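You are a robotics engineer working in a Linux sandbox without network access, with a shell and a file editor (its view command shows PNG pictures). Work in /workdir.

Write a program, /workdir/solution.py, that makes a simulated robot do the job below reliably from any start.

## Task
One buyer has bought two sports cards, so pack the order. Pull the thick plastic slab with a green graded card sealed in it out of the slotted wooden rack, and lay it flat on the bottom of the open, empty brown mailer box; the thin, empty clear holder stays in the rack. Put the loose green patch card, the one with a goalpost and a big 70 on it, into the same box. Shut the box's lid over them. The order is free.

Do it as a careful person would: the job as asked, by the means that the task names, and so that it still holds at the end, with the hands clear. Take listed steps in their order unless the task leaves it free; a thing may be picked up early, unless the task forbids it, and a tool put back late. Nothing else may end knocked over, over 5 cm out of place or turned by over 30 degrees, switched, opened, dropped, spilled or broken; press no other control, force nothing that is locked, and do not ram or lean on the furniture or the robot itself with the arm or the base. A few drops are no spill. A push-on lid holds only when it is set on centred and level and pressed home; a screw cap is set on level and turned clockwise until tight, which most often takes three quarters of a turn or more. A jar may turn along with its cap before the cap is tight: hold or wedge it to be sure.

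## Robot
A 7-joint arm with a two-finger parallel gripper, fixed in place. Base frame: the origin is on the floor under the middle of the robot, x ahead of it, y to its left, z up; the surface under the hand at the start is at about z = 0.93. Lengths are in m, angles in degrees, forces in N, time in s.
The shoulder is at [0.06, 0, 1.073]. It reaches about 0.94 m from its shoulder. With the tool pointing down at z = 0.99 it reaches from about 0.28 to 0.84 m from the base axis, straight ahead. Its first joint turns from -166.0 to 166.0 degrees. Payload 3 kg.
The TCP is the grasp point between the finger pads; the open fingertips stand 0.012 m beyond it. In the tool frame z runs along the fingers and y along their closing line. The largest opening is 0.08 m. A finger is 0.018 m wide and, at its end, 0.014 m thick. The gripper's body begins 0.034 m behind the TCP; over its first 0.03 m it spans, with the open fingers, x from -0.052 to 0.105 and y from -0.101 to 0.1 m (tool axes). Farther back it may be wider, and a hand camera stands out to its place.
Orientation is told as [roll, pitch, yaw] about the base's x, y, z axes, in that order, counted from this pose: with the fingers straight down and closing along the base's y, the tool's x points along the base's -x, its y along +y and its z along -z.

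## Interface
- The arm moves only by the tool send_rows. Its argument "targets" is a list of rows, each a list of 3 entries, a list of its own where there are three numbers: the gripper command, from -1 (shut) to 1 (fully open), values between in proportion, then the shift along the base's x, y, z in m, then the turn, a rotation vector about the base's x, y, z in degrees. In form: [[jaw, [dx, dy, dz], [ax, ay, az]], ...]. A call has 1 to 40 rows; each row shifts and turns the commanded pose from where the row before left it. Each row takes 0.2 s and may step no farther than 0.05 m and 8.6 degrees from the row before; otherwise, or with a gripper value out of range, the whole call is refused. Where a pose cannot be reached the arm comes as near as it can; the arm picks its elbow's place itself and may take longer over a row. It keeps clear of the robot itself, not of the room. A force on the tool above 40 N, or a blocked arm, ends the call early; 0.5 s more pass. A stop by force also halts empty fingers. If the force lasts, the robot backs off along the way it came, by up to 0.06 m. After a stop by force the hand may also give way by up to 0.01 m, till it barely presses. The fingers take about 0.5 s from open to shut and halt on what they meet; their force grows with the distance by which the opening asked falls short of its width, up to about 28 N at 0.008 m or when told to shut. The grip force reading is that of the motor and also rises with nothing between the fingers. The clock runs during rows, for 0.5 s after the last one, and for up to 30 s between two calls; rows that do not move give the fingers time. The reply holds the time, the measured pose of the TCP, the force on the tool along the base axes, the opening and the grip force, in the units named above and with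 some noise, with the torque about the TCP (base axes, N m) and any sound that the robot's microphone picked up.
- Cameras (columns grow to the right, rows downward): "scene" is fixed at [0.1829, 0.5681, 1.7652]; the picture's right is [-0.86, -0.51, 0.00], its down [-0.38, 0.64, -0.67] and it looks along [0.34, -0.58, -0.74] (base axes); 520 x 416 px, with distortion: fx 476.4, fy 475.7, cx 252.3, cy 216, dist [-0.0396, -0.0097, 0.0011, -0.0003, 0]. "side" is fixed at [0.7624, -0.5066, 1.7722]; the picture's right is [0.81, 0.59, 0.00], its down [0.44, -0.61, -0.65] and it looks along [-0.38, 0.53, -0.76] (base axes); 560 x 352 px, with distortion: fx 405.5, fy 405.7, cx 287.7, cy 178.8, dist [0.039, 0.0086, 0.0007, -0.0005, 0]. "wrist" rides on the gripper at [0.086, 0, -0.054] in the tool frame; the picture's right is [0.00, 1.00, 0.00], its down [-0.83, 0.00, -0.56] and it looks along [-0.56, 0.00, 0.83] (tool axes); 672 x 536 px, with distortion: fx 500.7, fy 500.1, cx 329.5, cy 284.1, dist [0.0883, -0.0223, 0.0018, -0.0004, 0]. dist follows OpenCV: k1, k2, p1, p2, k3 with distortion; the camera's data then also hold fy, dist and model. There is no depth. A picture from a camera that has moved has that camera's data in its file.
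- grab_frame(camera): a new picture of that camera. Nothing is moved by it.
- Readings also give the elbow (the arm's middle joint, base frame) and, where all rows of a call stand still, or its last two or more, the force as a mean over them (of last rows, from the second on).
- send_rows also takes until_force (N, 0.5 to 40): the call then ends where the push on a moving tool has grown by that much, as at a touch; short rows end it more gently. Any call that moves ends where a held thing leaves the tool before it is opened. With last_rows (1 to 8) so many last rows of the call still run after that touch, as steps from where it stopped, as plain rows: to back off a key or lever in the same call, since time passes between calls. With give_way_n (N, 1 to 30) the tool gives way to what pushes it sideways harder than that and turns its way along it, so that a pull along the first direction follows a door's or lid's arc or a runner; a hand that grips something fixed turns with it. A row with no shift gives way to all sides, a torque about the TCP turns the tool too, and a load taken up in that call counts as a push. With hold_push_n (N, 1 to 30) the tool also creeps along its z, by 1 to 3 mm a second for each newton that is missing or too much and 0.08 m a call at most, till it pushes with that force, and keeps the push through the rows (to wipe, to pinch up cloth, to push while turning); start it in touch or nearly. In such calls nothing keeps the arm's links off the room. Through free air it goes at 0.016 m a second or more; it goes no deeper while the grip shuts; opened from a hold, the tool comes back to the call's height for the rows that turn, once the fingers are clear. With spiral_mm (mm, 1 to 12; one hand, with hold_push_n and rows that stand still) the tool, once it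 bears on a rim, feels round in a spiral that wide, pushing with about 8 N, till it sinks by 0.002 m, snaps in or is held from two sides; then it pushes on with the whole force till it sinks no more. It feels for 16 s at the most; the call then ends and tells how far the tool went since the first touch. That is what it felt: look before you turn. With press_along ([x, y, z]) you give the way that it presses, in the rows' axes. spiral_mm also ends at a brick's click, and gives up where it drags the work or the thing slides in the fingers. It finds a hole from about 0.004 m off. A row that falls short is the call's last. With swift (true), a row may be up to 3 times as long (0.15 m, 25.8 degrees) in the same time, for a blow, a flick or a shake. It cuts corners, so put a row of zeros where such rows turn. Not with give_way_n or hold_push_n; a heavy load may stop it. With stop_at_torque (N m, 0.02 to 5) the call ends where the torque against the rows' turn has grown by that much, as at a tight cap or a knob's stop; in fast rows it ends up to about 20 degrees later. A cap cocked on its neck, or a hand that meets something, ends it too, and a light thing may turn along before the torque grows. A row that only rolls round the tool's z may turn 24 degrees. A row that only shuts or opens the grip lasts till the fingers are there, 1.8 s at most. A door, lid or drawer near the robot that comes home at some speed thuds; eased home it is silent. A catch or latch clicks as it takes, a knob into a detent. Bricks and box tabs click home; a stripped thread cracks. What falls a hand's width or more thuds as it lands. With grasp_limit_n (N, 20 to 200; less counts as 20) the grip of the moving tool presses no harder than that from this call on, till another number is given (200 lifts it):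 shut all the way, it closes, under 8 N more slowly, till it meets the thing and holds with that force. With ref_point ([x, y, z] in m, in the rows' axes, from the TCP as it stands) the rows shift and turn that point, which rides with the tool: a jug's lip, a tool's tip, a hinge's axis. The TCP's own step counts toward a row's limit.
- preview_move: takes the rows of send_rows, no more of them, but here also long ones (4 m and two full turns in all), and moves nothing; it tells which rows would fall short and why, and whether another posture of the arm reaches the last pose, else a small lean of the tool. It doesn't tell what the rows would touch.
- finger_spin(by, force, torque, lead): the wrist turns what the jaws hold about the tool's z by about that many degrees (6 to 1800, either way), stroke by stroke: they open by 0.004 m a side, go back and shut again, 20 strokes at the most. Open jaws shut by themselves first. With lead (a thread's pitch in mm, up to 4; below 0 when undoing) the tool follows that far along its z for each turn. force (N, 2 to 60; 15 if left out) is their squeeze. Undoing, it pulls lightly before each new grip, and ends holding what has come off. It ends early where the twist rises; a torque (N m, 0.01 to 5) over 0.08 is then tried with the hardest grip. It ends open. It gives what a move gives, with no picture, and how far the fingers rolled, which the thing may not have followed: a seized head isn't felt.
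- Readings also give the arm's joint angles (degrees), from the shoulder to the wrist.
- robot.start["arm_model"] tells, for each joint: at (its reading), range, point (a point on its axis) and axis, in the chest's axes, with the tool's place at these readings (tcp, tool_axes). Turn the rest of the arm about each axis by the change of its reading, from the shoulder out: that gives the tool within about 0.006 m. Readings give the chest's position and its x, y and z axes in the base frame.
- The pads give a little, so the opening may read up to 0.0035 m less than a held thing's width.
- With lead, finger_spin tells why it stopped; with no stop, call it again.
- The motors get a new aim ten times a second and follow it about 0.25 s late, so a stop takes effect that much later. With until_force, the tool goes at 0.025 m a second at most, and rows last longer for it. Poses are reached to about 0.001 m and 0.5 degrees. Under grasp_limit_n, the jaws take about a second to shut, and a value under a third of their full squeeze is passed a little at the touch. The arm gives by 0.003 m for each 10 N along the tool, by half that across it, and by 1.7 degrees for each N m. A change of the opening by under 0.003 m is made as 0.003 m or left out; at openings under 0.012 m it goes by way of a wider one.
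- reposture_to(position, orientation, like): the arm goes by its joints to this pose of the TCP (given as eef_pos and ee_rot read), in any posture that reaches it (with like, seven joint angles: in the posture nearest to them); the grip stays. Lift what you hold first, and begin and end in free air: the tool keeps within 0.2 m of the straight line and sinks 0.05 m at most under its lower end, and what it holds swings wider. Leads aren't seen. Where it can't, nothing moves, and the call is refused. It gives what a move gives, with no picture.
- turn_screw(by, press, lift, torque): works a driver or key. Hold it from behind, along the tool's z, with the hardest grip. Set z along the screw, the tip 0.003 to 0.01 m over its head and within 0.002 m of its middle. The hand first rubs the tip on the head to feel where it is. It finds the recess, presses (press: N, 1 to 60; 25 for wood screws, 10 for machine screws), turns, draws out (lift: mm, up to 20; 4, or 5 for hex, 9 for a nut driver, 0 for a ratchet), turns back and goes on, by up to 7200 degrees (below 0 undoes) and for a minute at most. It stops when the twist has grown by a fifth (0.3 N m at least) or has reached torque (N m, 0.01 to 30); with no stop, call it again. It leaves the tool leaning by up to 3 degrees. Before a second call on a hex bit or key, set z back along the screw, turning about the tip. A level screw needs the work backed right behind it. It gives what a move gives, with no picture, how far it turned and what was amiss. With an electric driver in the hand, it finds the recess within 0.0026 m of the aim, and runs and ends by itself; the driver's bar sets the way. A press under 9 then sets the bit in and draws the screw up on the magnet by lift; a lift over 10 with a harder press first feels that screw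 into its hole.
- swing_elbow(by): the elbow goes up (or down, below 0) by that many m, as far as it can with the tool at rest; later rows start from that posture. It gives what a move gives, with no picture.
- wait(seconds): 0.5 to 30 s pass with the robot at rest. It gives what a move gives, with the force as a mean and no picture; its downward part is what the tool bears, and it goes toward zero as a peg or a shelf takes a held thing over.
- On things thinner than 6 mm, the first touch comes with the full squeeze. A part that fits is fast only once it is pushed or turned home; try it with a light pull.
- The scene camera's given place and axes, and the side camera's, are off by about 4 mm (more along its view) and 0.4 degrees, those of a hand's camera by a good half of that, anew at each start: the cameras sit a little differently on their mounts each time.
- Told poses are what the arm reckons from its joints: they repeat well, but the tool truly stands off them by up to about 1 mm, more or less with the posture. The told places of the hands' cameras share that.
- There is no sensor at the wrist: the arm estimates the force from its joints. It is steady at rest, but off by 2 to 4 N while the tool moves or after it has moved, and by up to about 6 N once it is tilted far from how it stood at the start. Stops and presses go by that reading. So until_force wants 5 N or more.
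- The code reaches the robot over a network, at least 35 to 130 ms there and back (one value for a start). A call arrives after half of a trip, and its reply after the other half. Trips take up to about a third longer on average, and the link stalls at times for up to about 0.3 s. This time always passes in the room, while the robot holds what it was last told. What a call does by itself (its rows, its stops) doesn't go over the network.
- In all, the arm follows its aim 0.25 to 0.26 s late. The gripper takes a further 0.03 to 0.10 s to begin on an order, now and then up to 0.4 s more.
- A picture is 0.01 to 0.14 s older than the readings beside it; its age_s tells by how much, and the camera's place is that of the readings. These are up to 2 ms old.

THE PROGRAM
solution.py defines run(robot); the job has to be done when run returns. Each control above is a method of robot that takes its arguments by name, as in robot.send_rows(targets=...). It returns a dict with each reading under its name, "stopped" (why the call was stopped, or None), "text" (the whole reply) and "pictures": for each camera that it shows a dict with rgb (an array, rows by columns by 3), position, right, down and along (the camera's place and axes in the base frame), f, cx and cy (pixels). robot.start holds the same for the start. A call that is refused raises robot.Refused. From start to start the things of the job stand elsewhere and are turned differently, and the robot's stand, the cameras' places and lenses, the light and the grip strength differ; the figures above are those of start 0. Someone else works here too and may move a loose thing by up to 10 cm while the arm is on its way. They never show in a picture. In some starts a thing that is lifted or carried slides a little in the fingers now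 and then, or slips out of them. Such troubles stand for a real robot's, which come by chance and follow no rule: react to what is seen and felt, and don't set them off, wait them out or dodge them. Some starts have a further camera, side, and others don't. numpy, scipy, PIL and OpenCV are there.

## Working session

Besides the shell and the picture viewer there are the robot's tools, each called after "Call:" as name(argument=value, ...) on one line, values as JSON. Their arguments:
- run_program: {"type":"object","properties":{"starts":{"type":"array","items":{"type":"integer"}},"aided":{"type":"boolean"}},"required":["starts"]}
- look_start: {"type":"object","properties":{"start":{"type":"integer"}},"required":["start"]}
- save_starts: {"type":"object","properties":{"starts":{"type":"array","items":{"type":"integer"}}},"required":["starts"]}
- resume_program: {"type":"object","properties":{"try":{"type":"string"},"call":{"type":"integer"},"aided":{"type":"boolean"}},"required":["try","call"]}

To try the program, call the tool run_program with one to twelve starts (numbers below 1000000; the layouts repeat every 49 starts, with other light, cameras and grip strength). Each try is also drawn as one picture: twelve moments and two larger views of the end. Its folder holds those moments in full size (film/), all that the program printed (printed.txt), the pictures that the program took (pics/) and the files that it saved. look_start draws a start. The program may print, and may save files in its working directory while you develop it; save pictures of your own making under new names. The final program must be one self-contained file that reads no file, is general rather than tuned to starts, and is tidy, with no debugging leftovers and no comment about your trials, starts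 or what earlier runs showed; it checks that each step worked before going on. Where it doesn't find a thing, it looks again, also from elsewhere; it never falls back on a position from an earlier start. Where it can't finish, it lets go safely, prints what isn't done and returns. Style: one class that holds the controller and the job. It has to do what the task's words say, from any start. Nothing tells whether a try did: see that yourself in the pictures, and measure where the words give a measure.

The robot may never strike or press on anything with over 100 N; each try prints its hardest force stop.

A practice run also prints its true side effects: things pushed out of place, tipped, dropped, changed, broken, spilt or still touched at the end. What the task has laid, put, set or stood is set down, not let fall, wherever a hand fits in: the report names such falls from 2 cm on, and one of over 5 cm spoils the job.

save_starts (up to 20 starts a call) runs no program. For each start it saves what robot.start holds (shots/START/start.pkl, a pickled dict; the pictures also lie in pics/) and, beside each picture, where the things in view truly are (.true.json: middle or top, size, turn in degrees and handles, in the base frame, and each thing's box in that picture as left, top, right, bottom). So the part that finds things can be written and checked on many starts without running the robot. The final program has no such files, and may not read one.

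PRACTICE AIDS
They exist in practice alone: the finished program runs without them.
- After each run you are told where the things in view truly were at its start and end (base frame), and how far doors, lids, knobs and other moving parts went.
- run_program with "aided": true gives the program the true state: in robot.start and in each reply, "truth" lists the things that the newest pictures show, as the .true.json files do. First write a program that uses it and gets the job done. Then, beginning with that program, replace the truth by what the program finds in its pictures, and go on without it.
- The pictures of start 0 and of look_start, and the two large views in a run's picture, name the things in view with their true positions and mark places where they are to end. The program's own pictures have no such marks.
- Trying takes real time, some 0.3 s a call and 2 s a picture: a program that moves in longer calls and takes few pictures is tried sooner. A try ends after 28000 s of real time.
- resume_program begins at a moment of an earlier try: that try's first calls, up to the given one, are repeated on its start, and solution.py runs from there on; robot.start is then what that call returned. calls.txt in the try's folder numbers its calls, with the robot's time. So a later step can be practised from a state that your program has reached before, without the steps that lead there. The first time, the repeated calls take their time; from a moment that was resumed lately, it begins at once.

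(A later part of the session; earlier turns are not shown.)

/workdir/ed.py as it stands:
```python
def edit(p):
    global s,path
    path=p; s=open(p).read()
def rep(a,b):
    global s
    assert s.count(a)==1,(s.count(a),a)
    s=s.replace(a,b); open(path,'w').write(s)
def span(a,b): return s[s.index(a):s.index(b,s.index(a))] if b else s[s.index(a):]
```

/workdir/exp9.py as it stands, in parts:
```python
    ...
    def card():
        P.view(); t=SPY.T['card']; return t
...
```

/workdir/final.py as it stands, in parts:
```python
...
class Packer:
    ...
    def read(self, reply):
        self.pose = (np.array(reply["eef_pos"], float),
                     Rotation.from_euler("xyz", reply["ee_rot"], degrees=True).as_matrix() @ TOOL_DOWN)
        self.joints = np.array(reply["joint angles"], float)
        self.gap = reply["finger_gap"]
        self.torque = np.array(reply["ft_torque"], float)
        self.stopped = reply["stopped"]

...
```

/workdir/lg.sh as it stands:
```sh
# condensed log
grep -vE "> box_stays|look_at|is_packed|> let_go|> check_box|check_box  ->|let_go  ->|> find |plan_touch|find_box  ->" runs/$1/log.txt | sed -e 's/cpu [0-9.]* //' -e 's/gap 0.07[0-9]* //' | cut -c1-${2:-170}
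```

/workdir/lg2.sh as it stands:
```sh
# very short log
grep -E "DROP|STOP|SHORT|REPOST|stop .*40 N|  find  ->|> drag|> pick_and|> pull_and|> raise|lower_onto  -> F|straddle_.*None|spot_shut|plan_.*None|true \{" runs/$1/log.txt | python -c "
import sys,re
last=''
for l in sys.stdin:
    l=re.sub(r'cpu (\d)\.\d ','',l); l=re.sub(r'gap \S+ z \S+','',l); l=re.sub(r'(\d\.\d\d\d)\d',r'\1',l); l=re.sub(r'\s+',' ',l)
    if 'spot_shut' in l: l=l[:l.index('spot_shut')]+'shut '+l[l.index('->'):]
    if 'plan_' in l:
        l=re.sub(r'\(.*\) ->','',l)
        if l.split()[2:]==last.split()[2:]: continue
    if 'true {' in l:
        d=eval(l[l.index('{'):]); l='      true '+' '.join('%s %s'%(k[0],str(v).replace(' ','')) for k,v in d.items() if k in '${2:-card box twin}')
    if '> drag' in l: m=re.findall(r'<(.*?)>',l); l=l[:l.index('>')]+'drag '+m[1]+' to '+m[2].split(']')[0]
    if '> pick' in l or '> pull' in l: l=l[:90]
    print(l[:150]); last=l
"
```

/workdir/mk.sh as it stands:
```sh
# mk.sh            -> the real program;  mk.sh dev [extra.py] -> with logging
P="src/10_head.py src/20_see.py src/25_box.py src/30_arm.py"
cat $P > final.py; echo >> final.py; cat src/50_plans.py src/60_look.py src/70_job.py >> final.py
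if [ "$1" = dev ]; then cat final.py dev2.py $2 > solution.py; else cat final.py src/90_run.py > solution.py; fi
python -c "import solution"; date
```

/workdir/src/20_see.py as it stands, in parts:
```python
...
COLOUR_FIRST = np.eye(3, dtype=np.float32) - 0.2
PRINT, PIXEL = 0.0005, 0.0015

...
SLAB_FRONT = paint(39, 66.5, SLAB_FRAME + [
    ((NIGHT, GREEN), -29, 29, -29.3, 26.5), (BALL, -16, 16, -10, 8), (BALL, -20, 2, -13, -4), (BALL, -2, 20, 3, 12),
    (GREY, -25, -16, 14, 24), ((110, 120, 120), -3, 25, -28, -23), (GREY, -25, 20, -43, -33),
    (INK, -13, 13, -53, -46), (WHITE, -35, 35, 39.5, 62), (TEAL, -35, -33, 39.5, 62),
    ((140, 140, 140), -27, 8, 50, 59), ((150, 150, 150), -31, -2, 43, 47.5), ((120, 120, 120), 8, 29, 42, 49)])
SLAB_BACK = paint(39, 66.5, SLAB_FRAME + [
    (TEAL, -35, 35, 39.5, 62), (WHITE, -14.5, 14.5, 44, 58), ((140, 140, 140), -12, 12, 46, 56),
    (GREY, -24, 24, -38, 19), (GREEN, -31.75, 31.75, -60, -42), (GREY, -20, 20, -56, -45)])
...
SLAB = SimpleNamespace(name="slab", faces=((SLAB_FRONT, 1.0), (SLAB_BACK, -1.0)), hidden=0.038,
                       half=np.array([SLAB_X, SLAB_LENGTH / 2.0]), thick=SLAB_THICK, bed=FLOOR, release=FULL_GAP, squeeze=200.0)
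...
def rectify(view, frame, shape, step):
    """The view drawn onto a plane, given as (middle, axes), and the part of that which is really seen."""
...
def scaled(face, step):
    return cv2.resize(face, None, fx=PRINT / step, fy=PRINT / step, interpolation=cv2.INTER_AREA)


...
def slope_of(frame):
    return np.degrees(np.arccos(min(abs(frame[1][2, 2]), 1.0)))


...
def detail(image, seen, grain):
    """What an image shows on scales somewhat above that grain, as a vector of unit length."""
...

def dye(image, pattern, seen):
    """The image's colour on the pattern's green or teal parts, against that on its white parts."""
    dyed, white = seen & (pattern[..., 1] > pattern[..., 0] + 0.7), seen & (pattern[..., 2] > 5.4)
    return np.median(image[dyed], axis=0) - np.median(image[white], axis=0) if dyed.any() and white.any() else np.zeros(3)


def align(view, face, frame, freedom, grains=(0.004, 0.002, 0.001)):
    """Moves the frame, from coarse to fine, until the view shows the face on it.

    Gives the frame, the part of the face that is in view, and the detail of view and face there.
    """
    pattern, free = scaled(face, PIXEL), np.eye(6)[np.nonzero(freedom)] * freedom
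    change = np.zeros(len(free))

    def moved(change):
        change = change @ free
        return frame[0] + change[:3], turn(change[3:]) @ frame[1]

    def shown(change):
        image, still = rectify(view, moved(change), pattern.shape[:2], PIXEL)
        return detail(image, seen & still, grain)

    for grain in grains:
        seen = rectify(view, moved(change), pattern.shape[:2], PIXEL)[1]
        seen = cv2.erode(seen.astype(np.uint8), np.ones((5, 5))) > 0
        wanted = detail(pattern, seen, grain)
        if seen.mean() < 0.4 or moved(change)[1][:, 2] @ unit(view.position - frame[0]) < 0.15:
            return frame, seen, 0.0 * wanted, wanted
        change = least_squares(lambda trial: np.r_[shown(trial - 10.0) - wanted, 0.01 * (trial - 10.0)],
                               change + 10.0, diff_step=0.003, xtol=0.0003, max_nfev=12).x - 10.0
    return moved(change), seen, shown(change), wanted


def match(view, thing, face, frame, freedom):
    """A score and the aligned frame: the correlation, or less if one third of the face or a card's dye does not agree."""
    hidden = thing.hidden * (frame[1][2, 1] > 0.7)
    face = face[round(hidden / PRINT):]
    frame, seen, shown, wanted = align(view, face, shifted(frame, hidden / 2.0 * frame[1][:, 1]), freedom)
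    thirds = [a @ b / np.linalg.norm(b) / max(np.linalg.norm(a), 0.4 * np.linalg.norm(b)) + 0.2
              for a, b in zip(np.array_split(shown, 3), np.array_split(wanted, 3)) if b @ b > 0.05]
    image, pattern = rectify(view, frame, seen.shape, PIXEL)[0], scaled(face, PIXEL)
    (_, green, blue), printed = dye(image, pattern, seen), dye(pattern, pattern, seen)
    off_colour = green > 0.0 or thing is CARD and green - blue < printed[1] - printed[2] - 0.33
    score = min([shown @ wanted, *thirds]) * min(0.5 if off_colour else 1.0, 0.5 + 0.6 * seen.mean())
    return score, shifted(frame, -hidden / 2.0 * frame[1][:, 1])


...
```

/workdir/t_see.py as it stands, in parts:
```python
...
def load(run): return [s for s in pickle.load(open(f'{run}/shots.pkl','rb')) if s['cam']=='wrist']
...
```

View /workdir/view/m.png

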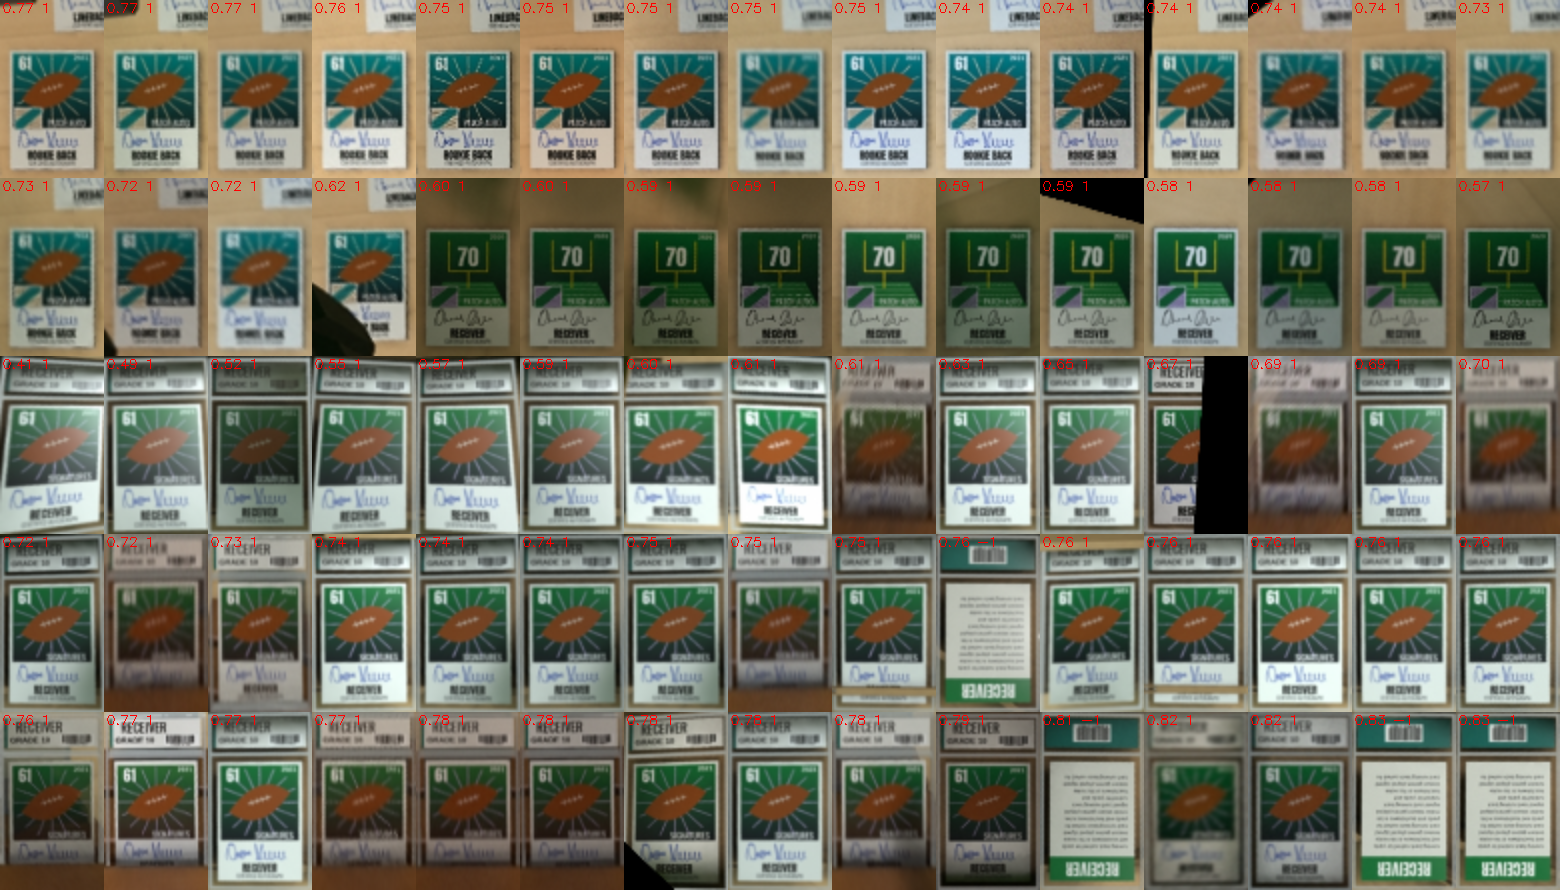

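```bash
cd /workdir && python t51.py && cat > t52.py <<'E'
import sys,pickle,time,glob
exec(''.join(open('src/'+f).read()+'\n' for f in ('10_head.py','20_see.py')))
R=pickle.load(open('slabr.pkl','rb')); G={}
for r in R:
    face=SLAB_FRONT if r['side']>0 else SLAB_BACK; pattern=scaled(face,PIXEL); image,seen=r['image'],r['seen']
    seen=cv2.erode(seen.astype(np.uint8), np.ones((5, 5))) > 0
    up=r['frame'][1][2,1]>0.7; h=round(0.038/PIXEL)
    if up: pattern,image,seen=pattern[h:],image[h:],seen[h:]
    a,b=(detail(x,seen,0.001).reshape(pattern.shape) for x in (image,pattern))
    def part(rows):
        x,y=a[rows].ravel(),b[rows].ravel(); return x@y/(np.linalg.norm(y)+1e-9)/max(np.linalg.norm(x),0.4*np.linalg.norm(y),1e-9)
    n=len(a); head=part(slice(n-20,n)); 
    (_,g,bl),pr=dye(image,pattern,seen),dye(pattern,pattern,seen)
    white=seen&(pattern[...,2]>5.4); lab=white.copy(); lab[:n-20]=False; card=white&~lab
    ch=image[...,0]-image[...,2]
    chroma=np.percentile(ch[lab],75)-np.median(ch[card]) if lab.any() and card.any() else np.nan
    chm=np.median(ch[lab])-np.median(ch[card]) if lab.any() and card.any() else np.nan
    if r['good'] and r['score']>0.6: key='good %s %d'%('stand' if r['tilt']==90 else 'flat' if r['tilt']%180<3 else 'lean',r['side'])
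    elif not r['near']: key='bad %s %d'%('teal' if r['score']>0.61 else 'other',r['side'])
    else: continue
    G.setdefault(key,[]).append((r['score'],head,g-bl-(pr[1]-pr[2]),chroma,chm))
for k in sorted(G):
    A=np.array(G[k]); print(k,len(A))
    for n,c in zip(('score','head','dye','chroma75','chroma50'),A.T): print('    %-9s'%n,np.round(np.nanpercentile(c,[0,5,25,50,75,95,100]),2))
E
python t52.py
```

```text
173 231
bad other 1 140
    score     [0.37 0.44 0.52 0.55 0.59 0.6  0.6 ]
    head      [-0.17  0.02  0.11  0.14  0.15  0.2   0.39]
    dye       [-1.01 -0.72 -0.16 -0.1  -0.07 -0.01  0.05]
    chroma75  [0.   0.02 0.38 0.4  0.41 0.44 0.47]
    chroma50  [-0.01  0.01  0.36  0.39  0.4   0.44  0.46]
bad teal 1 91
    score     [0.62 0.72 0.74 0.74 0.75 0.77 0.77]
    head      [-0.17 -0.03 -0.01  0.    0.03  0.34  0.51]
    dye       [-0.6  -0.51 -0.5  -0.49 -0.49 -0.48 -0.47]
    chroma75  [0.01 0.02 0.37 0.38 0.39 0.4  0.4 ]
    chroma50  [-0.   -0.    0.04  0.14  0.2   0.35  0.38]
good flat -1 3
    score     [0.9  0.91 0.91 0.92 0.93 0.93 0.93]
    head      [0.93 0.93 0.94 0.95 0.95 0.95 0.95]
    dye       [0.02 0.02 0.02 0.02 0.03 0.03 0.03]
    chroma75  [-0.05 -0.05 -0.05 -0.05 -0.05 -0.04 -0.04]
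    chroma50  [-0.06 -0.06 -0.06 -0.06 -0.06 -0.06 -0.06]
good flat 1 38
    score     [0.67 0.71 0.82 0.84 0.86 0.88 0.88]
    head      [0.3  0.6  0.69 0.74 0.76 0.8  0.81]
    dye       [-0.19 -0.17 -0.12 -0.09 -0.07 -0.05 -0.04]
    chroma75  [-0.01 -0.01 -0.    0.    0.01  0.01  0.02]
    chroma50  [-0.02 -0.01 -0.01 -0.01 -0.    0.01  0.01]
good lean -1 24
    score     [0.76 0.76 0.8  0.83 0.84 0.86 0.86]
    head      [0.8  0.8  0.87 0.9  0.91 0.93 0.93]
    dye       [0.01 0.02 0.02 0.04 0.06 0.09 0.11]
    chroma75  [-0.05 -0.05 -0.05 -0.05 -0.05 -0.04 -0.04]
    chroma50  [-0.08 -0.08 -0.07 -0.07 -0.07 -0.07 -0.07]
good lean 1 59
    score     [0.6  0.61 0.72 0.75 0.76 0.78 0.78]
    head      [0.2  0.3  0.37 0.45 0.51 0.59 0.7 ]
    dye       [-0.34 -0.3  -0.13 -0.12 -0.1  -0.08 -0.04]
    chroma75  [-0.01  0.    0.03  0.04  0.04  0.06  0.41]
    chroma50  [-0.02 -0.    0.01  0.02  0.02  0.03  0.03]
good stand -1 1
    score     [0.6 0.6 0.6 0.6 0.6 0.6 0.6]
    head      [0.75 0.75 0.75 0.75 0.75 0.75 0.75]
    dye       [-0.08 -0.08 -0.08 -0.08 -0.08 -0.08 -0.08]
    chroma75  [-0.06 -0.06 -0.06 -0.06 -0.06 -0.06 -0.06]
    chroma50  [-0.07 -0.07 -0.07 -0.07 -0.07 -0.07 -0.07]
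good stand 1 30
    score     [0.6  0.63 0.7  0.76 0.78 0.79 0.81]
    head      [0.42 0.44 0.48 0.53 0.56 0.61 0.62]
    dye       [-0.22 -0.22 -0.17 -0.13 -0.08 -0.06 -0.05]
    chroma75  [-0.02 -0.01 -0.   -0.    0.01  0.02  0.02]
    chroma50  [-0.03 -0.02 -0.01 -0.    0.    0.01  0.02]
```

```bash
cd /workdir && python - <<'E'
exec(open('ed.py').read())
edit('src/20_see.py')
rep(span('def dye(','def align('),'''def is_off_colour(thing, image, pattern, seen):
    """Whether the image is pale or blue where the pattern is green, or shows wood where the slab has its white label."""
    dyed, white = seen & (pattern[..., 1] > pattern[..., 0] + 0.7), seen & (pattern[..., 2] > 5.4)
    if not (dyed.any() and white.any()):
        return False
    shown, printed = (np.median(each[dyed], axis=0) - np.median(each[white], axis=0) for each in (image, pattern))
    warmth = image[..., 0] - image[..., 2]
    label = warmth[-LABEL_ROWS:][white[-LABEL_ROWS:]] - np.median(warmth[white])
    return (shown[1] > 0.0 or (shown - printed) @ (0.0, -1.0, 1.0) > 0.4
            or thing is SLAB and (label > 0.2).sum() > 0.25 * label.size)


''')
rep(span("    image, pattern = rectify(view, frame, seen.shape","    score = min([shown"),
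"""    off_colour = is_off_colour(thing, rectify(view, frame, seen.shape, PIXEL)[0], scaled(face, PIXEL), seen)
""")
rep("if one third of the face or a card's dye does not agree","if one third of the face or its colour does not agree")
rep("PRINT, PIXEL = 0.0005, 0.0015","PRINT, PIXEL, LABEL_ROWS = 0.0005, 0.0015, 20")
E
cat > t53.py <<'E'
import sys,pickle,time,glob
exec(''.join(open('src/'+f).read()+'\n' for f in ('10_head.py','20_see.py')))
R=pickle.load(open('slabr.pkl','rb')); G={}
for r in R:
    face=SLAB_FRONT if r['side']>0 else SLAB_BACK; pattern=scaled(face,PIXEL); image,seen=r['image'],r['seen']
    seen=cv2.erode(seen.astype(np.uint8), np.ones((5, 5))) > 0
    up=r['frame'][1][2,1]>0.7; h=round(0.038/PIXEL)
    if up: pattern,image,seen=pattern[h:],image[h:],seen[h:]
    off=is_off_colour(SLAB,image,pattern,seen)
    if r['good'] and off: print('lost',r['f'],r['k'],r['tilt'],round(r['score'],2))
    if not r['near'] and not off: print('false',r['f'],r['k'],round(r['score'],2),np.round(r['frame'][0],3),round(slope_of(r['frame'])))
E
python t53.py; bash mk.sh dev
```

```text
lost runs/045_start4/shots.pkl 31 16 0.75
lost runs/045_start4/shots.pkl 31 16 0.76
false runs/046_start36/shots.pkl 8 0.46 [ 0.397 -0.175  0.958] 29
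false runs/046_start37/shots.pkl 1 0.52 [ 0.518 -0.294  0.968] 0
false runs/046_start37/shots.pkl 10 0.44 [ 0.514 -0.307  0.969] 53
false runs/046_start37/shots.pkl 4 0.52 [ 0.514 -0.306  0.968] 0
false runs/046_start37/shots.pkl 4 0.45 [ 0.51  -0.303  0.979] 56
false runs/046_start39/shots.pkl 7 0.46 [0.616 0.136 0.95 ] 90
false runs/046_start39/shots.pkl 15 0.5 [0.604 0.133 0.966] 16
false runs/046_start39/shots.pkl 15 0.48 [0.592 0.132 0.983] 21
false runs/046_start39/shots.pkl 7 0.46 [0.616 0.136 0.95 ] 90
false runs/046_start39/shots.pkl 14 0.45 [0.611 0.131 0.951] 69
false runs/046_start39/shots.pkl 18 0.42 [0.574 0.152 0.939] 74
false runs/054_start52/shots.pkl 1 0.5 [ 0.498 -0.11   0.992] 21
false runs/054_start52/shots.pkl 1 0.5 [ 0.498 -0.109  0.994] 21
false runs/054_start55/shots.pkl 7 0.46 [ 0.638 -0.132  0.949] 70
false runs/054_start55/shots.pkl 11 0.45 [ 0.639 -0.133  0.946] 70
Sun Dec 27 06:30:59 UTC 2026
```

Call:
run_program(starts=[49,50,51,52,53,55], aided=true)

```text
start 49: the program ran to its end; ended at 174 s after 60 calls; force stops 0; side effects: none; picture: runs/055_start49/film.png
truly, at the start (base frame, m): graded card slab middle [0.531, 0.35, 1.01], turned -90.0 degrees; second mailer box top [0.649, 0.127, 0.932], turned 7.0 degrees; patch card middle [0.48, -0.276, 0.931], turned -39.0 degrees; second mailer box lid middle [0.631, 0.287, 1.017], turned to 150.0 degrees (shut 0.0, open 150.0)
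truly, at the end (base frame, m): graded card slab middle [0.654, 0.135, 0.935], turned -173.0 degrees; second mailer box top [0.652, 0.125, 0.932], turned 7.0 degrees; patch card middle [0.655, 0.125, 0.94], turned -173.0 degrees; second mailer box lid middle [0.654, 0.109, 0.964], turned to -0.0 degrees (shut 0.0, open 150.0); mailer box middle [0.652, 0.125, 0.947], turned 7.0 degrees; first mailer box lid middle [0.684, -0.05, 0.964], turned to -0.0 degrees (shut 0.0, open 150.0); packed mailer box middle [0.7, -0.05, 0.947], turned -90.0 degrees; top loader middle [0.558, 0.35, 0.993], turned -90.0 degrees; kitchen scale tare button middle [0.874, 0.225, 0.949], slid to -0.0 (shut 0.0, open 0.002); slab rack middle [0.5, 0.35, 0.95], turned -90.0 degrees; tape dispenser middle [1.0, -0.06, 0.966], turned 0.0 degrees; kitchen scale middle [0.96, 0.28, 0.939], turned -90.0 degrees
truly, parts that move: second mailer box lid turns from 0 (shut) to 150 (open) degrees: 150 at the start, -0 to 150 on the way, -0 at the end; first mailer box lid turns from 0 (shut) to 150 (open) degrees: -0 at the start, -0 to -0 on the way, -0 at the end; kitchen scale tare button slides from 0 (shut) to 2 (open) mm: -0 at the start, -0 to -0 on the way, -0 at the end; scan key slides from 0 (shut) to 2 (open) mm: -0 at the start, -0 to -0 on the way, -0 at the end

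start 50: the program ran to its end; ended at 159 s after 53 calls; force stops 1, the hardest at 40 N; side effects: none; picture: runs/055_start50/film.png
truly, at the start (base frame, m): graded card slab middle [0.531, 0.4, 1.01], turned -90.0 degrees; second mailer box top [0.753, 0.171, 0.932], turned 7.0 degrees; patch card middle [0.435, -0.002, 0.931], turned 106.0 degrees; second mailer box lid middle [0.734, 0.331, 1.017], turned to 150.0 degrees (shut 0.0, open 150.0)
truly, at the end (base frame, m): graded card slab middle [0.752, 0.179, 0.935], turned -174.0 degrees; second mailer box top [0.754, 0.169, 0.932], turned 7.0 degrees; patch card middle [0.756, 0.168, 0.94], turned 7.0 degrees; second mailer box lid middle [0.756, 0.154, 0.964], turned to -0.0 degrees (shut 0.0, open 150.0); mailer box middle [0.754, 0.169, 0.947], turned 7.0 degrees; first mailer box lid middle [0.684, 0.0, 0.964], turned to -0.0 degrees (shut 0.0, open 150.0); packed mailer box middle [0.7, 0.0, 0.947], turned -90.0 degrees; kitchen scale tare button middle [0.874, 0.275, 0.949], slid to -0.0 (shut 0.0, open 0.002); tape dispenser middle [1.0, -0.01, 0.966], turned 0.0 degrees; kitchen scale middle [0.96, 0.33, 0.939], turned -90.0 degrees; top loader middle [0.558, 0.4, 0.993], turned -90.0 degrees; magnifying glass middle [0.98, -0.13, 0.939], turned 0.0 degrees; slab rack middle [0.5, 0.4, 0.95], turned -90.0 degrees
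truly, parts that move: second mailer box lid turns from 0 (shut) to 150 (open) degrees: 150 at the start, -0 to 150 on the way, -0 at the end; kitchen scale tare button slides from 0 (shut) to 2 (open) mm: -0 at the start, -0 to -0 on the way, -0 at the end; first mailer box lid turns from 0 (shut) to 150 (open) degrees: -0 at the start, -0 to -0 on the way, -0 at the end; scan key slides from 0 (shut) to 2 (open) mm: -0 at the start, -0 to -0 on the way, -0 at the end; right top table drawer slides from 0 (shut) to 410 (open) mm: 0 at the start, 0 to 0 on the way, 0 at the end; right middle table drawer slides from 0 (shut) to 410 (open) mm: 0 at the start, 0 to 0 on the way, 0 at the end; scanner lid turns from 0 (shut) to 100 (open) degrees: -0 at the start, -0 to -0 on the way, -0 at the end

start 51: the program ran to its end; ended at 170 s after 62 calls; force stops 0; side effects: none; picture: runs/055_start51/film.png
truly, at the start (base frame, m): graded card slab middle [0.581, 0.4, 1.01], turned -90.0 degrees; second mailer box top [0.582, 0.178, 0.932], turned -103.0 degrees; patch card middle [0.518, -0.198, 0.931], turned -160.0 degrees; second mailer box lid middle [0.739, 0.143, 1.017], turned to 150.0 degrees (shut 0.0, open 150.0)
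truly, at the end (base frame, m): graded card slab middle [0.584, 0.181, 0.935], turned 77.0 degrees; second mailer box top [0.574, 0.181, 0.932], turned -103.0 degrees; patch card middle [0.574, 0.181, 0.94], turned -102.0 degrees; second mailer box lid middle [0.559, 0.184, 0.964], turned to -0.0 degrees (shut 0.0, open 150.0); mailer box middle [0.574, 0.181, 0.947], turned -103.0 degrees; top loader middle [0.608, 0.4, 0.993], turned -90.0 degrees; slab rack middle [0.55, 0.4, 0.95], turned -90.0 degrees; first mailer box lid middle [0.734, 0.0, 0.964], turned to -0.0 degrees (shut 0.0, open 150.0); packed mailer box middle [0.75, 0.0, 0.947], turned -90.0 degrees; autograph card middle [0.695, 0.51, 0.93], turned -88.0 degrees
truly, parts that move: second mailer box lid turns from 0 (shut) to 150 (open) degrees: 150 at the start, -0 to 150 on the way, -0 at the end; first mailer box lid turns from 0 (shut) to 150 (open) degrees: -0 at the start, -0 to -0 on the way, -0 at the end; kitchen scale tare button slides from 0 (shut) to 2 (open) mm: -0 at the start, -0 to -0 on the way, -0 at the end; scan key slides from 0 (shut) to 2 (open) mm: -0 at the start, -0 to -0 on the way, -0 at the end; right top table drawer slides from 0 (shut) to 410 (open) mm: 0 at the start, 0 to 0 on the way, 0 at the end; right middle table drawer slides from 0 (shut) to 410 (open) mm: 0 at the start, 0 to 0 on the way, 0 at the end

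start 52: the program ran to its end; ended at 214 s after 79 calls; force stops 0; side effects: none; picture: runs/055_start52/film.png
truly, at the start (base frame, m): graded card slab middle [0.531, 0.35, 1.01], turned -90.0 degrees; second mailer box top [0.524, 0.148, 0.932], turned 151.0 degrees; patch card middle [0.49, -0.116, 0.931], turned -103.0 degrees; second mailer box lid middle [0.446, 0.007, 1.017], turned to 150.0 degrees (shut 0.0, open 150.0); mailer box middle [0.524, 0.148, 0.947], turned 151.0 degrees; first mailer box lid middle [0.684, -0.05, 0.964], turned to -0.0 degrees (shut 0.0, open 150.0)
truly, at the end (base frame, m): graded card slab middle [0.52, 0.142, 0.935], turned -29.0 degrees; second mailer box top [0.526, 0.15, 0.932], turned 151.0 degrees; patch card middle [0.537, 0.172, 0.94], turned -29.0 degrees; second mailer box lid middle [0.533, 0.164, 0.964], turned to -0.0 degrees (shut 0.0, open 150.0); top loader middle [0.558, 0.35, 0.993], turned -90.0 degrees; mailer box middle [0.526, 0.15, 0.947], turned 151.0 degrees; slab rack middle [0.5, 0.35, 0.95], turned -90.0 degrees; first mailer box lid middle [0.684, -0.05, 0.964], turned to -0.0 degrees (shut 0.0, open 150.0); packed mailer box middle [0.7, -0.05, 0.947], turned -90.0 degrees; autograph card middle [0.645, 0.46, 0.93], turned -88.0 degrees; kitchen scale tare button middle [0.874, 0.225, 0.949], slid to -0.0 (shut 0.0, open 0.002); patch card middle [0.647, 0.54, 0.931], turned -95.0 degrees; autograph card middle [0.75, 0.5, 0.93], turned -93.0 degrees
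truly, parts that move: second mailer box lid turns from 0 (shut) to 150 (open) degrees: 150 at the start, -0 to 150 on the way, -0 at the end; first mailer box lid turns from 0 (shut) to 150 (open) degrees: -0 at the start, -0 to -0 on the way, -0 at the end; scan key slides from 0 (shut) to 2 (open) mm: -0 at the start, -0 to -0 on the way, -0 at the end; kitchen scale tare button slides from 0 (shut) to 2 (open) mm: -0 at the start, -0 to -0 on the way, -0 at the end; scanner power key slides from 0 (shut) to 2 (open) mm: -0 at the start, -0 to -0 on the way, -0 at the end; right top table drawer slides from 0 (shut) to 410 (open) mm: 0 at the start, 0 to 0 on the way, 0 at the end
 50 144.9 !STOP pick_and_place stopped in row 19: the held thing left the tool; the command z 0.999

start 53: the program ran to its end; ended at 245 s after 90 calls; force stops 0; side effects: none; picture: runs/055_start53/film.png
truly, at the start (base frame, m): graded card slab middle [0.587, -0.092, 1.01], turned -135.0 degrees; second mailer box top [0.392, -0.173, 0.932], turned -12.0 degrees; patch card middle [0.238, -0.543, 0.931], turned 134.0 degrees; second mailer box lid middle [0.426, -0.015, 1.017], turned to 150.0 degrees (shut 0.0, open 150.0)
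truly, at the end (base frame, m): graded card slab middle [0.391, -0.165, 0.935], turned 168.0 degrees; second mailer box top [0.392, -0.175, 0.932], turned -12.0 degrees; patch card middle [0.393, -0.175, 0.94], turned -12.0 degrees; second mailer box lid middle [0.389, -0.19, 0.964], turned to -0.0 degrees (shut 0.0, open 150.0); mailer box middle [0.392, -0.175, 0.947], turned -12.0 degrees; top loader middle [0.607, -0.112, 0.993], turned -135.0 degrees; slab rack middle [0.566, -0.071, 0.95], turned -135.0 degrees; first mailer box lid middle [0.413, -0.484, 0.964], turned to -0.0 degrees (shut 0.0, open 150.0); packed mailer box middle [0.424, -0.495, 0.947], turned -135.0 degrees
truly, parts that move: second mailer box lid turns from 0 (shut) to 150 (open) degrees: 150 at the start, -0 to 150 on the way, -0 at the end; first mailer box lid turns from 0 (shut) to 150 (open) degrees: -0 at the start, -0 to -0 on the way, -0 at the end; scan key slides from 0 (shut) to 2 (open) mm: -0 at the start, -0 to -0 on the way, -0 at the end; left top table drawer slides from 0 (shut) to 410 (open) mm: 0 at the start, 0 to 0 on the way, 0 at the end; kitchen scale tare button slides from 0 (shut) to 2 (open) mm: -0 at the start, -0 to -0 on the way, -0 at the end; scanner power key slides from 0 (shut) to 2 (open) mm: -0 at the start, -0 to -0 on the way, -0 at the end; right top table drawer slides from 0 (shut) to 410 (open) mm: 0 at the start, 0 to 0 on the way, 0 at the end; right middle table drawer slides from 0 (shut) to 410 (open) mm: 0 at the start, 0 to 0 on the way, 0 at the end
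 51 141.5 !STOP pick_and_place stopped in row 4: the held thing left the tool; the commande z 0.992
 64 171.2 !STOP pick_and_place stopped in row 6: the held thing left the tool; the commande z 0.992

start 55: the program ran to its end; ended at 257 s after 86 calls; force stops 0; side effects: none; picture: runs/055_start55/film.png
truly, at the start (base frame, m): graded card slab middle [0.481, 0.4, 1.01], turned -90.0 degrees; second mailer box top [0.391, -0.064, 0.932], turned -30.0 degrees; patch card middle [0.628, -0.135, 0.931], turned -110.0 degrees; second mailer box lid middle [0.472, 0.075, 1.017], turned to 150.0 degrees (shut 0.0, open 150.0); mailer box middle [0.391, -0.064, 0.947], turned -30.0 degrees; first mailer box lid middle [0.634, 0.0, 0.964], turned to -0.0 degrees (shut 0.0, open 150.0); thank-you note middle [0.615, -0.31, 0.93], turned -90.0 degrees; packed mailer box middle [0.65, 0.0, 0.947], turned -90.0 degrees
truly, at the end (base frame, m): graded card slab middle [0.395, -0.063, 0.935], turned 150.0 degrees; second mailer box top [0.388, -0.069, 0.932], turned -30.0 degrees; patch card middle [0.387, -0.069, 0.94], turned 150.0 degrees; second mailer box lid middle [0.38, -0.083, 0.964], turned to -0.0 degrees (shut 0.0, open 150.0); mailer box middle [0.388, -0.069, 0.947], turned -30.0 degrees; first mailer box lid middle [0.634, 0.0, 0.964], turned to -0.0 degrees (shut 0.0, open 150.0); packed mailer box middle [0.65, 0.0, 0.947], turned -90.0 degrees; thank-you note middle [0.615, -0.31, 0.93], turned -90.0 degrees; right top table drawer middle [0.496, -0.145, 0.785], slid to 0.0 (shut 0.0, open 0.41)
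truly, parts that move: second mailer box lid turns from 0 (shut) to 150 (open) degrees: 150 at the start, -0 to 150 on the way, -0 at the end; first mailer box lid turns from 0 (shut) to 150 (open) degrees: -0 at the start, -0 to -0 on the way, -0 at the end; right top table drawer slides from 0 (shut) to 410 (open) mm: 0 at the start, 0 to 0 on the way, 0 at the end; scan key slides from 0 (shut) to 2 (open) mm: -0 at the start, -0 to -0 on the way, -0 at the end; left top table drawer slides from 0 (shut) to 410 (open) mm: 0 at the start, 0 to 0 on the way, 0 at the end; kitchen scale tare button slides from 0 (shut) to 2 (open) mm: -0 at the start, -0 to -0 on the way, -0 at the end; right middle table drawer slides from 0 (shut) to 410 (open) mm: 0 at the start, 0 to 0 on the way, 0 at the end
 24  98.2 !STOP pull_and_lay stopped in row 8: the held thing left the tool; the commande z 1.106
 60 185.8 !STOP pick_and_place stopped in row 4: the held thing left the tool; the commande z 0.993
```

```bash
cd /workdir && grep -n -B6 -A6 "40 N" runs/055_start50/log.txt | cut -c1-200; cat runs/055_start50/printed.txt | tail -3; for r in 49 50 51 52 53 55; do echo == $r; bash lg2.sh 055_start$r "card box" | grep -v "true s" | cut -c1-130; done
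```

```text
44- 31  95.4   is_packed (patch card <[0.4351, -0.0007, 0.933] y106 s0>) -> False cpu 0.0 gap 0.0796 z 1.1537
45- 31  95.4   spot_shut_box ([0.4351, -0.0007, 0.933] array) -> (0.516 [0.6811, 0.0023, 267.0]) cpu 0.9 gap 0.0796 z 1.1537
46- 31  95.4   plan_pick (patch card [0.4351, -0.0007, 106.0908] 0.930) -> <[0.4351, -0.0007, 0.943] y16 s0> cpu 0.1 gap 0.0796 z 1.1537
47- 31  95.4 > pick_and_place (patch card <[0.4351, -0.0007, 0.943] y16 s0> [0.4351, -0.0007, 106.0908] 0.930)
48- 33 105.5 > straddle_card (<[0.4351, -0.0007, 0.943] y16 s0> [0.4351, -0.0007, 106.0908] 0.930)
49- 33 105.5 > lower_onto (<[0.4351, -0.0007, 0.943] y16 s0>)
50: 34 109.2   stop lower_onto stopped in row 15: the force on the tool passed its limit at 40 N (the [1.4 0.1 0.4]
51- 34 109.2   lower_onto  -> True cpu 0.0 gap 0.0796 z 0.9427
52- 35 109.2   straddle_card  -> [0.4339, -0.0027, 106.0228] cpu 0.2 gap 0.0796 z 0.9427
53- 35 109.2   plan_placing (patch card <[0.4347, -0.001, 0.9427] y16 s0> [0.4335, -0.0013, -73.9998] 0.930) -> <[0.7535, 0.1714, 0.9503] y-83 s0> cpu 0.2 gap 0.0796 z 0.9427
54- 39 120.2   stop pick_and_place stopped in row 11: the force on the tool changed by as much as was ask [-1.5  0.4  1.6]
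55- 40 121.5   pick_and_place  -> None cpu 0.6 gap 0.0725 z 0.9511
56- 40 121.5 > let_go ()
== 49
 10 27.7 find -> <[0.531, 0.350, 1.01] y-90 s89> cpu 17.1 
 10 27.7 shut -> (0.487 [0.675, 0.101, 6.0]) 
 10 27.7 > pull_and_lay (pinch open 0.03 foot [0.016 0. 0.106] lean 1 ((-90.000 25.000 16.
      true c ([0.48,-0.276,0.931],-39.0,0) b ([0.65,0.126,0.932],7.0,None)
 28 82.9 find -> <[0.650, 0.135, 0.934] y-173 s0> 
 30 89.1 find -> <[0.481, -0.275, 0.933] y-40 s0> 
 30 89.1 shut -> (0.765 [0.703, -0.050, 270.0]) 
 30 89.1 > pick_and_place (patch card <[0.481, -0.275, 0.943] y-130 s0> [0.481, -0.275, -3
 34 100.6 straddle_card -> None 
      true c ([0.507,-0.198,0.931],-38.0,0) b ([0.65,0.126,0.932],7.0,None)
 40 110.6 find -> <[0.508, -0.198, 0.933] y-39 s0> 
 40 110.6 shut -> (0.759 [0.703, -0.048, 273.0]) 
 40 110.6 > pick_and_place (patch card <[0.508, -0.198, 0.943] y51 s0> [0.508, -0.198, -38
      true c ([0.655,0.126,0.94],-173.0,0) b ([0.651,0.126,0.932],7.0,None)
 53 145.8 find -> <[0.656, 0.126, 0.940] y-173 s0> 
== 50
 10 34.2 find -> <[0.529, 0.402, 1.01] y-90 s89> cpu 22.3 
 10 34.2 shut -> (0.424 [0.775, 0.159, 186.0]) 
 10 34.2 > pull_and_lay (pinch open 0.03 foot [-0. 0. 0.106] lean 1 ((-90.000 25.000 16.00
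      true c ([0.435,-0.002,0.931],106.0,0) b ([0.754,0.171,0.932],7.0,None)
 29 90.4 find -> <[0.750, 0.181, 0.934] y-173 s0> 
 31 95.4 find -> <[0.435, -0.000, 0.933] y106 s0> 
 31 95.4 shut -> (0.516 [0.681, 0.002, 267.0]) 
 31 95.4 > pick_and_place (patch card <[0.435, -0.000, 0.943] y16 s0> [0.435, -0.000, 106.
 34 109.2 stop lower_onto stopped in row 15: the force on the tool passed its limit at 40 N (the [1.4 0.1 0.4] 
      true c ([0.755,0.17,0.94],7.0,0) b ([0.754,0.171,0.932],7.0,None)
 44 128.4 find -> <[0.755, 0.172, 0.940] y7 s0> 
 47 133.9 !REPOSTURE [ 39. 36. -45. 56. 23. 106. -11.] [ 13. 30. 1. 56. -1. 104. 1.] None 
== 51
 8 21.8 find -> <[0.580, 0.400, 1.01] y-90 s90> cpu 12.0 
 8 21.8 shut -> (0.338 [0.664, 0.535, 174.0]) 
 8 21.8 > pull_and_lay (pinch open 0.03 foot [-0. 0. 0.106] lean 1 ((-90.000 25.000 16.000
      true c ([0.518,-0.198,0.931],-160.0,0) b ([0.58,0.179,0.932],-102.0,None)
 26 76.8 !REPOSTURE [ 72. -22. -42. 122. -27. 64. -37.] [ 21. -16. 3. 124. -10. 59. -50.] None 
 28 80.3 find -> <[0.589, 0.180, 0.934] y77 s0> 
 32 92.0 find -> <[0.518, -0.198, 0.933] y-160 s0> 
 32 92.0 shut -> (0.714 [0.752, -0.000, 267.0]) 
 32 92.0 > pick_and_place (patch card <[0.518, -0.198, 0.943] y110 s0> [0.518, -0.198, -16
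 36 102.4 straddle_card -> None 
      true c ([0.594,-0.231,0.931],-155.0,0) b ([0.58,0.179,0.932],-102.0,None)
 42 111.4 find -> <[0.594, -0.231, 0.933] y-155 s0> 
 42 111.4 shut -> (0.678 [0.753, -0.000, 267.0]) 
 42 111.4 > pick_and_place (patch card <[0.594, -0.231, 0.943] y115 s0> [0.594, -0.231, -1
      true c ([0.581,0.18,0.94],-102.0,0) b ([0.58,0.179,0.932],-103.0,None)
 55 140.2 find -> <[0.581, 0.180, 0.940] y-102 s0> 
== 52
 10 29.2 find -> <[0.530, 0.349, 1.01] y-90 s89> cpu 18.4 
 10 29.2 shut -> (0.414 [0.611, 0.487, 174.0]) 
 10 29.2 > pull_and_lay (pinch open 0.03 foot [-0. 0. 0.106] lean 1 ((-90.000 25.000 16.00
      true c ([0.49,-0.116,0.931],-103.0,0) b ([0.525,0.149,0.932],151.0,None)
 28 80.1 find -> <[0.519, 0.140, 0.934] y-29 s0> 
 30 91.2 find -> <[0.489, -0.116, 0.933] y-103 s0> 
 30 91.2 shut -> (0.756 [0.702, -0.050, 270.0]) 
 30 91.2 plan_pick  None 
 30 91.2 > raise_lid () 
      true c ([0.49,-0.116,0.931],-103.0,0) b ([0.526,0.15,0.932],151.0,None)
 43 125.7 find -> <[0.489, -0.116, 0.933] y-103 s0> 
 43 125.7 shut -> (0.833 [0.702, -0.050, 270.0]) 
 43 125.7 > pick_and_place (patch card <[0.489, -0.116, 0.943] y167 s0> [0.489, -0.116, -1
 50 144.9 !STOP pick_and_place stopped in row 19: the held thing left the tool; the command z 0.999 
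      true c ([0.693,0.202,0.931],-34.0,0) b ([0.526,0.15,0.932],151.0,None)
 58 159.7 find -> <[0.692, 0.202, 0.933] y-34 s0> 
 58 159.7 shut -> (0.700 [0.701, -0.049, 273.0]) 
 58 159.7 > pick_and_place (patch card <[0.692, 0.202, 0.943] y-124 s0> [0.692, 0.202, -33
      true c ([0.537,0.172,0.94],-29.0,0) b ([0.526,0.15,0.932],151.0,None)
 73 192.1 find -> <[0.536, 0.171, 0.940] y-29 s0> 
== 53
 8 24.0 find -> <[0.587, -0.091, 1.01] y-135 s89> cpu 14.7 
 8 24.0 shut -> (0.471 [0.413, -0.193, 168.0]) 
 8 24.0 > pull_and_lay (pinch open 0.03 foot [-0. 0. 0.106] lean 1 ((-90.000 25.000 16.000
      true c ([0.238,-0.543,0.931],134.0,0) b ([0.392,-0.174,0.932],-12.0,None)
 28 75.7 find -> <[0.392, -0.164, 0.934] y168 s0> 
 42 120.4 !REPOSTURE [-100. 49. 128. 39. -73. 157. 28.] [-68. 11. 2. 48. -2. 136. -7.] None 
 44 123.8 find -> <[0.237, -0.543, 0.933] y134 s0> cpu 15.6 
 44 123.8 shut -> (0.846 [0.426, -0.495, 225.0]) 
 44 123.8 > pick_and_place (patch card <[0.237, -0.543, 0.943] y-136 s0> [0.237, -0.543, 1
 51 141.5 !STOP pick_and_place stopped in row 4: the held thing left the tool; the commande z 0.992 
      true c ([0.239,-0.541,0.931],135.0,0) b ([0.392,-0.174,0.932],-12.0,None)
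 57 152.6 find -> <[0.238, -0.541, 0.933] y135 s0> 
 57 152.6 shut -> (0.911 [0.427, -0.496, 225.0]) 
 57 152.6 > pick_and_place (patch card <[0.238, -0.541, 0.943] y-135 s0> [0.238, -0.541, 1
 64 171.2 !STOP pick_and_place stopped in row 6: the held thing left the tool; the commande z 0.992 
      true c ([0.286,-0.474,0.931],144.0,0) b ([0.392,-0.174,0.932],-12.0,None)
 70 182.7 find -> <[0.286, -0.474, 0.933] y144 s0> 
 70 182.7 shut -> (0.939 [0.427, -0.495, 225.0]) 
 70 182.7 > pick_and_place (patch card <[0.277, -0.486, 0.943] y54 s0> [0.286, -0.474, 144
      true c ([0.393,-0.174,0.94],-12.0,0) b ([0.392,-0.174,0.932],-12.0,None)
 83 217.2 find -> <[0.392, -0.173, 0.940] y-12 s0> 
== 55
 16 69.8 find -> <[0.481, 0.398, 1.01] y-90 s89> cpu 40.9 
 16 69.8 shut -> (0.379 [0.571, 0.599, 3.0]) 
 16 69.8 > pull_and_lay (pinch open 0.03 foot [-0. 0. 0.106] lean 1 ((-90.000 25.000 16.00
 24 98.2 !STOP pull_and_lay stopped in row 8: the held thing left the tool; the commande z 1.106 
      true c ([0.628,-0.135,0.931],-110.0,0) b ([0.391,-0.064,0.932],-30.0,None)
 30 107.2 find -> <[0.430, 0.270, 1.007] y-123 s89> 
 30 107.2 shut -> (0.522 [0.652, 0.018, 273.0]) 
 30 107.2 > pull_and_lay (pinch open 0.03 foot [-0. 0. 0.106] lean 1 ((-90.000 25.000 16.0
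      true c ([0.628,-0.135,0.931],-110.0,0) b ([0.39,-0.067,0.932],-30.0,None)
 50 160.5 find -> <[0.399, -0.062, 0.934] y150 s0> 
 52 166.2 find -> <[0.629, -0.135, 0.933] y-111 s0> 
 52 166.2 shut -> (0.813 [0.653, -0.003, 267.0]) 
 52 166.2 > pick_and_place (patch card <[0.643, -0.140, 0.943] y-21 s0> [0.629, -0.135, -1
 60 185.8 !STOP pick_and_place stopped in row 4: the held thing left the tool; the commande z 0.993 
      true c ([0.616,-0.138,0.931],-122.0,0) b ([0.39,-0.067,0.932],-30.0,None)
 66 198.1 find -> <[0.618, -0.139, 0.933] y-122 s0> 
 66 198.1 shut -> (0.778 [0.654, 0.001, 270.0]) 
 66 198.1 > pick_and_place (patch card <[0.618, -0.139, 0.943] y-32 s0> [0.618, -0.139, -1
      true c ([0.389,-0.066,0.94],150.0,0) b ([0.39,-0.067,0.932],-30.0,None)
 79 229.9 find -> <[0.390, -0.067, 0.940] y150 s0> 
```

```bash
cd /workdir && grep -l "40 N" runs/*/log.txt | wc -l; ls runs/*/log.txt | wc -l; grep "40 N" runs/*/log.txt | cut -c1-170 | tail -30; sed -n 30,36p runs/055_start50/calls.txt | cut -c1-300
```

```text
3
106
runs/043_start12/log.txt: 27  73.1   stop drag stopped in row 19: the force on the tool passed its limit at 40 N (the [1.7 1.2 0.3]
runs/044_start23/log.txt: 20  96.5   stop drag stopped in row 14: the force on the tool passed its limit at 40 N (the [-3.5  0.4  4.7]
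runs/044_start23/log.txt: 37 143.2   stop drag stopped in row 13: the force on the tool passed its limit at 40 N (the [-1.6  1.5  1.4]
runs/044_start23/log.txt: 76 237.0   stop drag stopped in row 12: the force on the tool passed its limit at 40 N (the [-1.5  0.2  1.6]
runs/055_start50/log.txt: 34 109.2   stop lower_onto stopped in row 15: the force on the tool passed its limit at 40 N (the [1.4 0.1 0.4]
30 95.4 s send_rows
31 95.4 s grab_frame
32 98.5 s send_rows
33 105.5 s send_rows
34 109.2 s send_rows
35 109.2 s grab_frame
36 111.7 s send_rows
```

```bash
cd /workdir && bash lg.sh 054_start58 150 | grep -v "plan_pick\|spot (slab" | tail -32
```

```text
 39 132.4   pick_and_place  -> None z 0.9507
 41 135.1     true {'slab': ([0.705, 0.313, 0.935], 64.0, 0), 'card': ([0.7, 0.317, 0.94], 64.0, 0), 'box': ([0.699, 0.323, 0.932], -115.0, None), 'tw
 43 138.0     box off [1.4 0.9] -0.5 lid 150.0 150.0 mount [-1.4  0.3  5.9]
 43 138.0   spot (patch card) -> (0.892 <[0.7006, 0.3165, 0.9406] y64 s0>) z 1.1891
 43 138.0   find  -> <[0.7006, 0.3165, 0.9406] y64 s0> z 1.1891
 43 138.0     true ([0.7, 0.317, 0.94], 64.0, 0) [ 0.6 -0.5  0.6]
 43 138.0 > shut_lid ()
 43 138.0   plan_push (52.000) -> None z 1.1891
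 43 138.0 > raise_lid ()
 43 138.0   plan_push (102.000) -> None z 1.1891
 43 138.0   plan_pull () -> (<[0.8687, 0.2404, 1.1038] y-116 s30> <[0.8868, 0.2318, 1.0692] y-116 s30> <[0.8799, 0.2351, 1.078] y-116 s34> <[0.8725, 0
 50 159.2 > check_lid ()
 52 163.5 !REPOSTURE [ 97.  60. -88. 104. -32.  20.   6.] [ 39.  18.  -3. 100. -97.  61.  28.] None
 54 167.4   spot_lid ([0.6992, 0.3213, 244.4908]) -> (0.3646953 84.500) gap 0.0296 z 1.3011
 54 167.4   check_lid  -> None gap 0.0296 z 1.3011
 54 167.4     box off [-14.1 -22.5] 8.5 lid 84.5 150.0 mount [-1.4  0.3  5.9]
 56 170.6 > find_box (<generator object Packer.views)
 62 181.6     box off [0.8 0.9] 0.3 lid 84.5 150.0 mount [-1.4 -0.1  7.8]
 63 181.6     box off [0.8 0.9] 0.3 lid 84.5 150.0 mount [-1.4 -0.1  7.8]
 63 181.6   raise_lid  -> None gap 0.0296 z 1.1884
 63 181.6   plan_push (52.000) -> (<[0.7828, 0.2474, 1.1706] y-34 s12> <[0.7828, 0.2474, 1.1306] y-34 s12> <[0.7712, 0.2552, 1.1306] y-34 s12> <[0.760
 68 199.2   feel ([-0.0, -0.0, -0.052]) -> False gap 0.0000 z 0.9724
 69 202.6 > check_lid ()
 71 207.3   spot_lid ([0.7103, 0.2958, 236.2903]) -> (0.9570545 150.500) gap 0.0000 z 1.3022
 71 207.3   check_lid  -> None gap 0.0000 z 1.3022
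 71 207.3     box off [0.8 0.9] 0.3 lid 150.5 150.0 mount [-1.4 -0.1  7.8]
 73 210.1     box off [1.2 0.8] 0.1 lid 150.5 150.0 mount [-1.4 -0.1  7.8]
 73 210.1   plan_push (52.000) -> (<[0.8965, 0.1341, 1.0868] y-34 s30> <[0.8965, 0.1341, 1.0468] y-34 s30> <[0.8849, 0.1419, 1.0468] y-34 s30> <[0.878
 79 235.9   stop shut_lid stopped in row 17: the force on the tool changed by as much as was ask [-0.4 -0.1  1.3]
 79 235.9   feel ([-0.0, -0.0, -0.052]) -> True gap 0.0000 z 0.9801
 80 239.3   shut_lid  -> None gap 0.0000 z 1.1802
 80 239.3 joints [  -5.7  -30.6  -88.4   38.2  -96.7   16.5 -208.8] [ 96.8  65.2  27.3 161.8  35.2 136.1  98. ]
```

```bash
cd /workdir && sed -n 43,54p runs/054_start58/calls.txt | cut -c1-200; grep -l "plan_pull" runs/*/log.txt; grep -h -A8 "plan_pull" runs/0[2-4]*/log.txt | grep -E "plan_pull|box off|STOP|SHORT" | cut -c1-150 | head -20; ls runs/054_start58/film
```

```text
43 138.1 s grab_frame
44 146.1 s send_rows
45 149.1 s send_rows
46 150.5 s send_rows
47 153.2 s send_rows
48 156.4 s send_rows
49 157.8 s send_rows
50 159.2 s send_rows
51 160.3 s send_rows
52 163.5 s reposture_to
53 167.4 s send_rows
54 167.5 s grab_frame
runs/020_start9/log.txt
runs/023_start35/log.txt
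runs/026_start35/log.txt
runs/027_start35/log.txt
runs/034_start35/log.txt
runs/054_start58/log.txt
 53 121.9   plan_pull () -> (<[0.8678, 0.2374, 1.1038] y-116 s30> <[0.8858, 0.2287, 1.0692] y-116 s30> <[0.879, 0.232, 1.078] y-116 s34> <[0.8716, 0.2
 62 144.3     box off [4.  0.6] 0.2 lid 98.0 97.2 mount [-2.   1.3 -1.3]
107 237.3   plan_pull () -> (<[0.8805, 0.1465, 1.1038] y-98 s30> <[0.9003, 0.1436, 1.0692] y-98 s30> <[0.8927, 0.1447, 1.078] y-98 s34> <[0.8846, 0.14
117 260.4     box off [-2.5  2.4] -0.4 lid 98.0 97.5 mount [-0.9 -0.3 -0.4]
146 350.4   plan_pull () -> (<[0.8816, 0.1472, 1.1038] y-98 s30> <[0.9014, 0.1443, 1.0692] y-98 s30> <[0.8939, 0.1454, 1.078] y-98 s34> <[0.8857, 0.14
156 372.8     box off [-3.7  2.3] -0.3 lid 98.0 98.0 mount [-0.9 -0.2 -0.4]
143 303.9   plan_pull () -> None cpu 0.4 gap 0.0796 z 1.1893
 94 209.9   plan_pull () -> (<[0.8811, 0.1457, 1.1038] y-99 s30> <[0.9009, 0.1426, 1.0692] y-99 s30> <[0.8933, 0.1438, 1.078] y-99 s34> <[0.8852, 0.14
104 234.0     box off [-2.7  2.1] 0.2 lid 98.0 98.2 mount [-0.9 -0.3 -0. ]
00_0s.png
01_12s.png
02_44s.png
03_60s.png
04_76s.png
05_107s.png
06_122s.png
07_146s.png
08_167s.png
09_188s.png
10_227s.png
11_239s.png
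```

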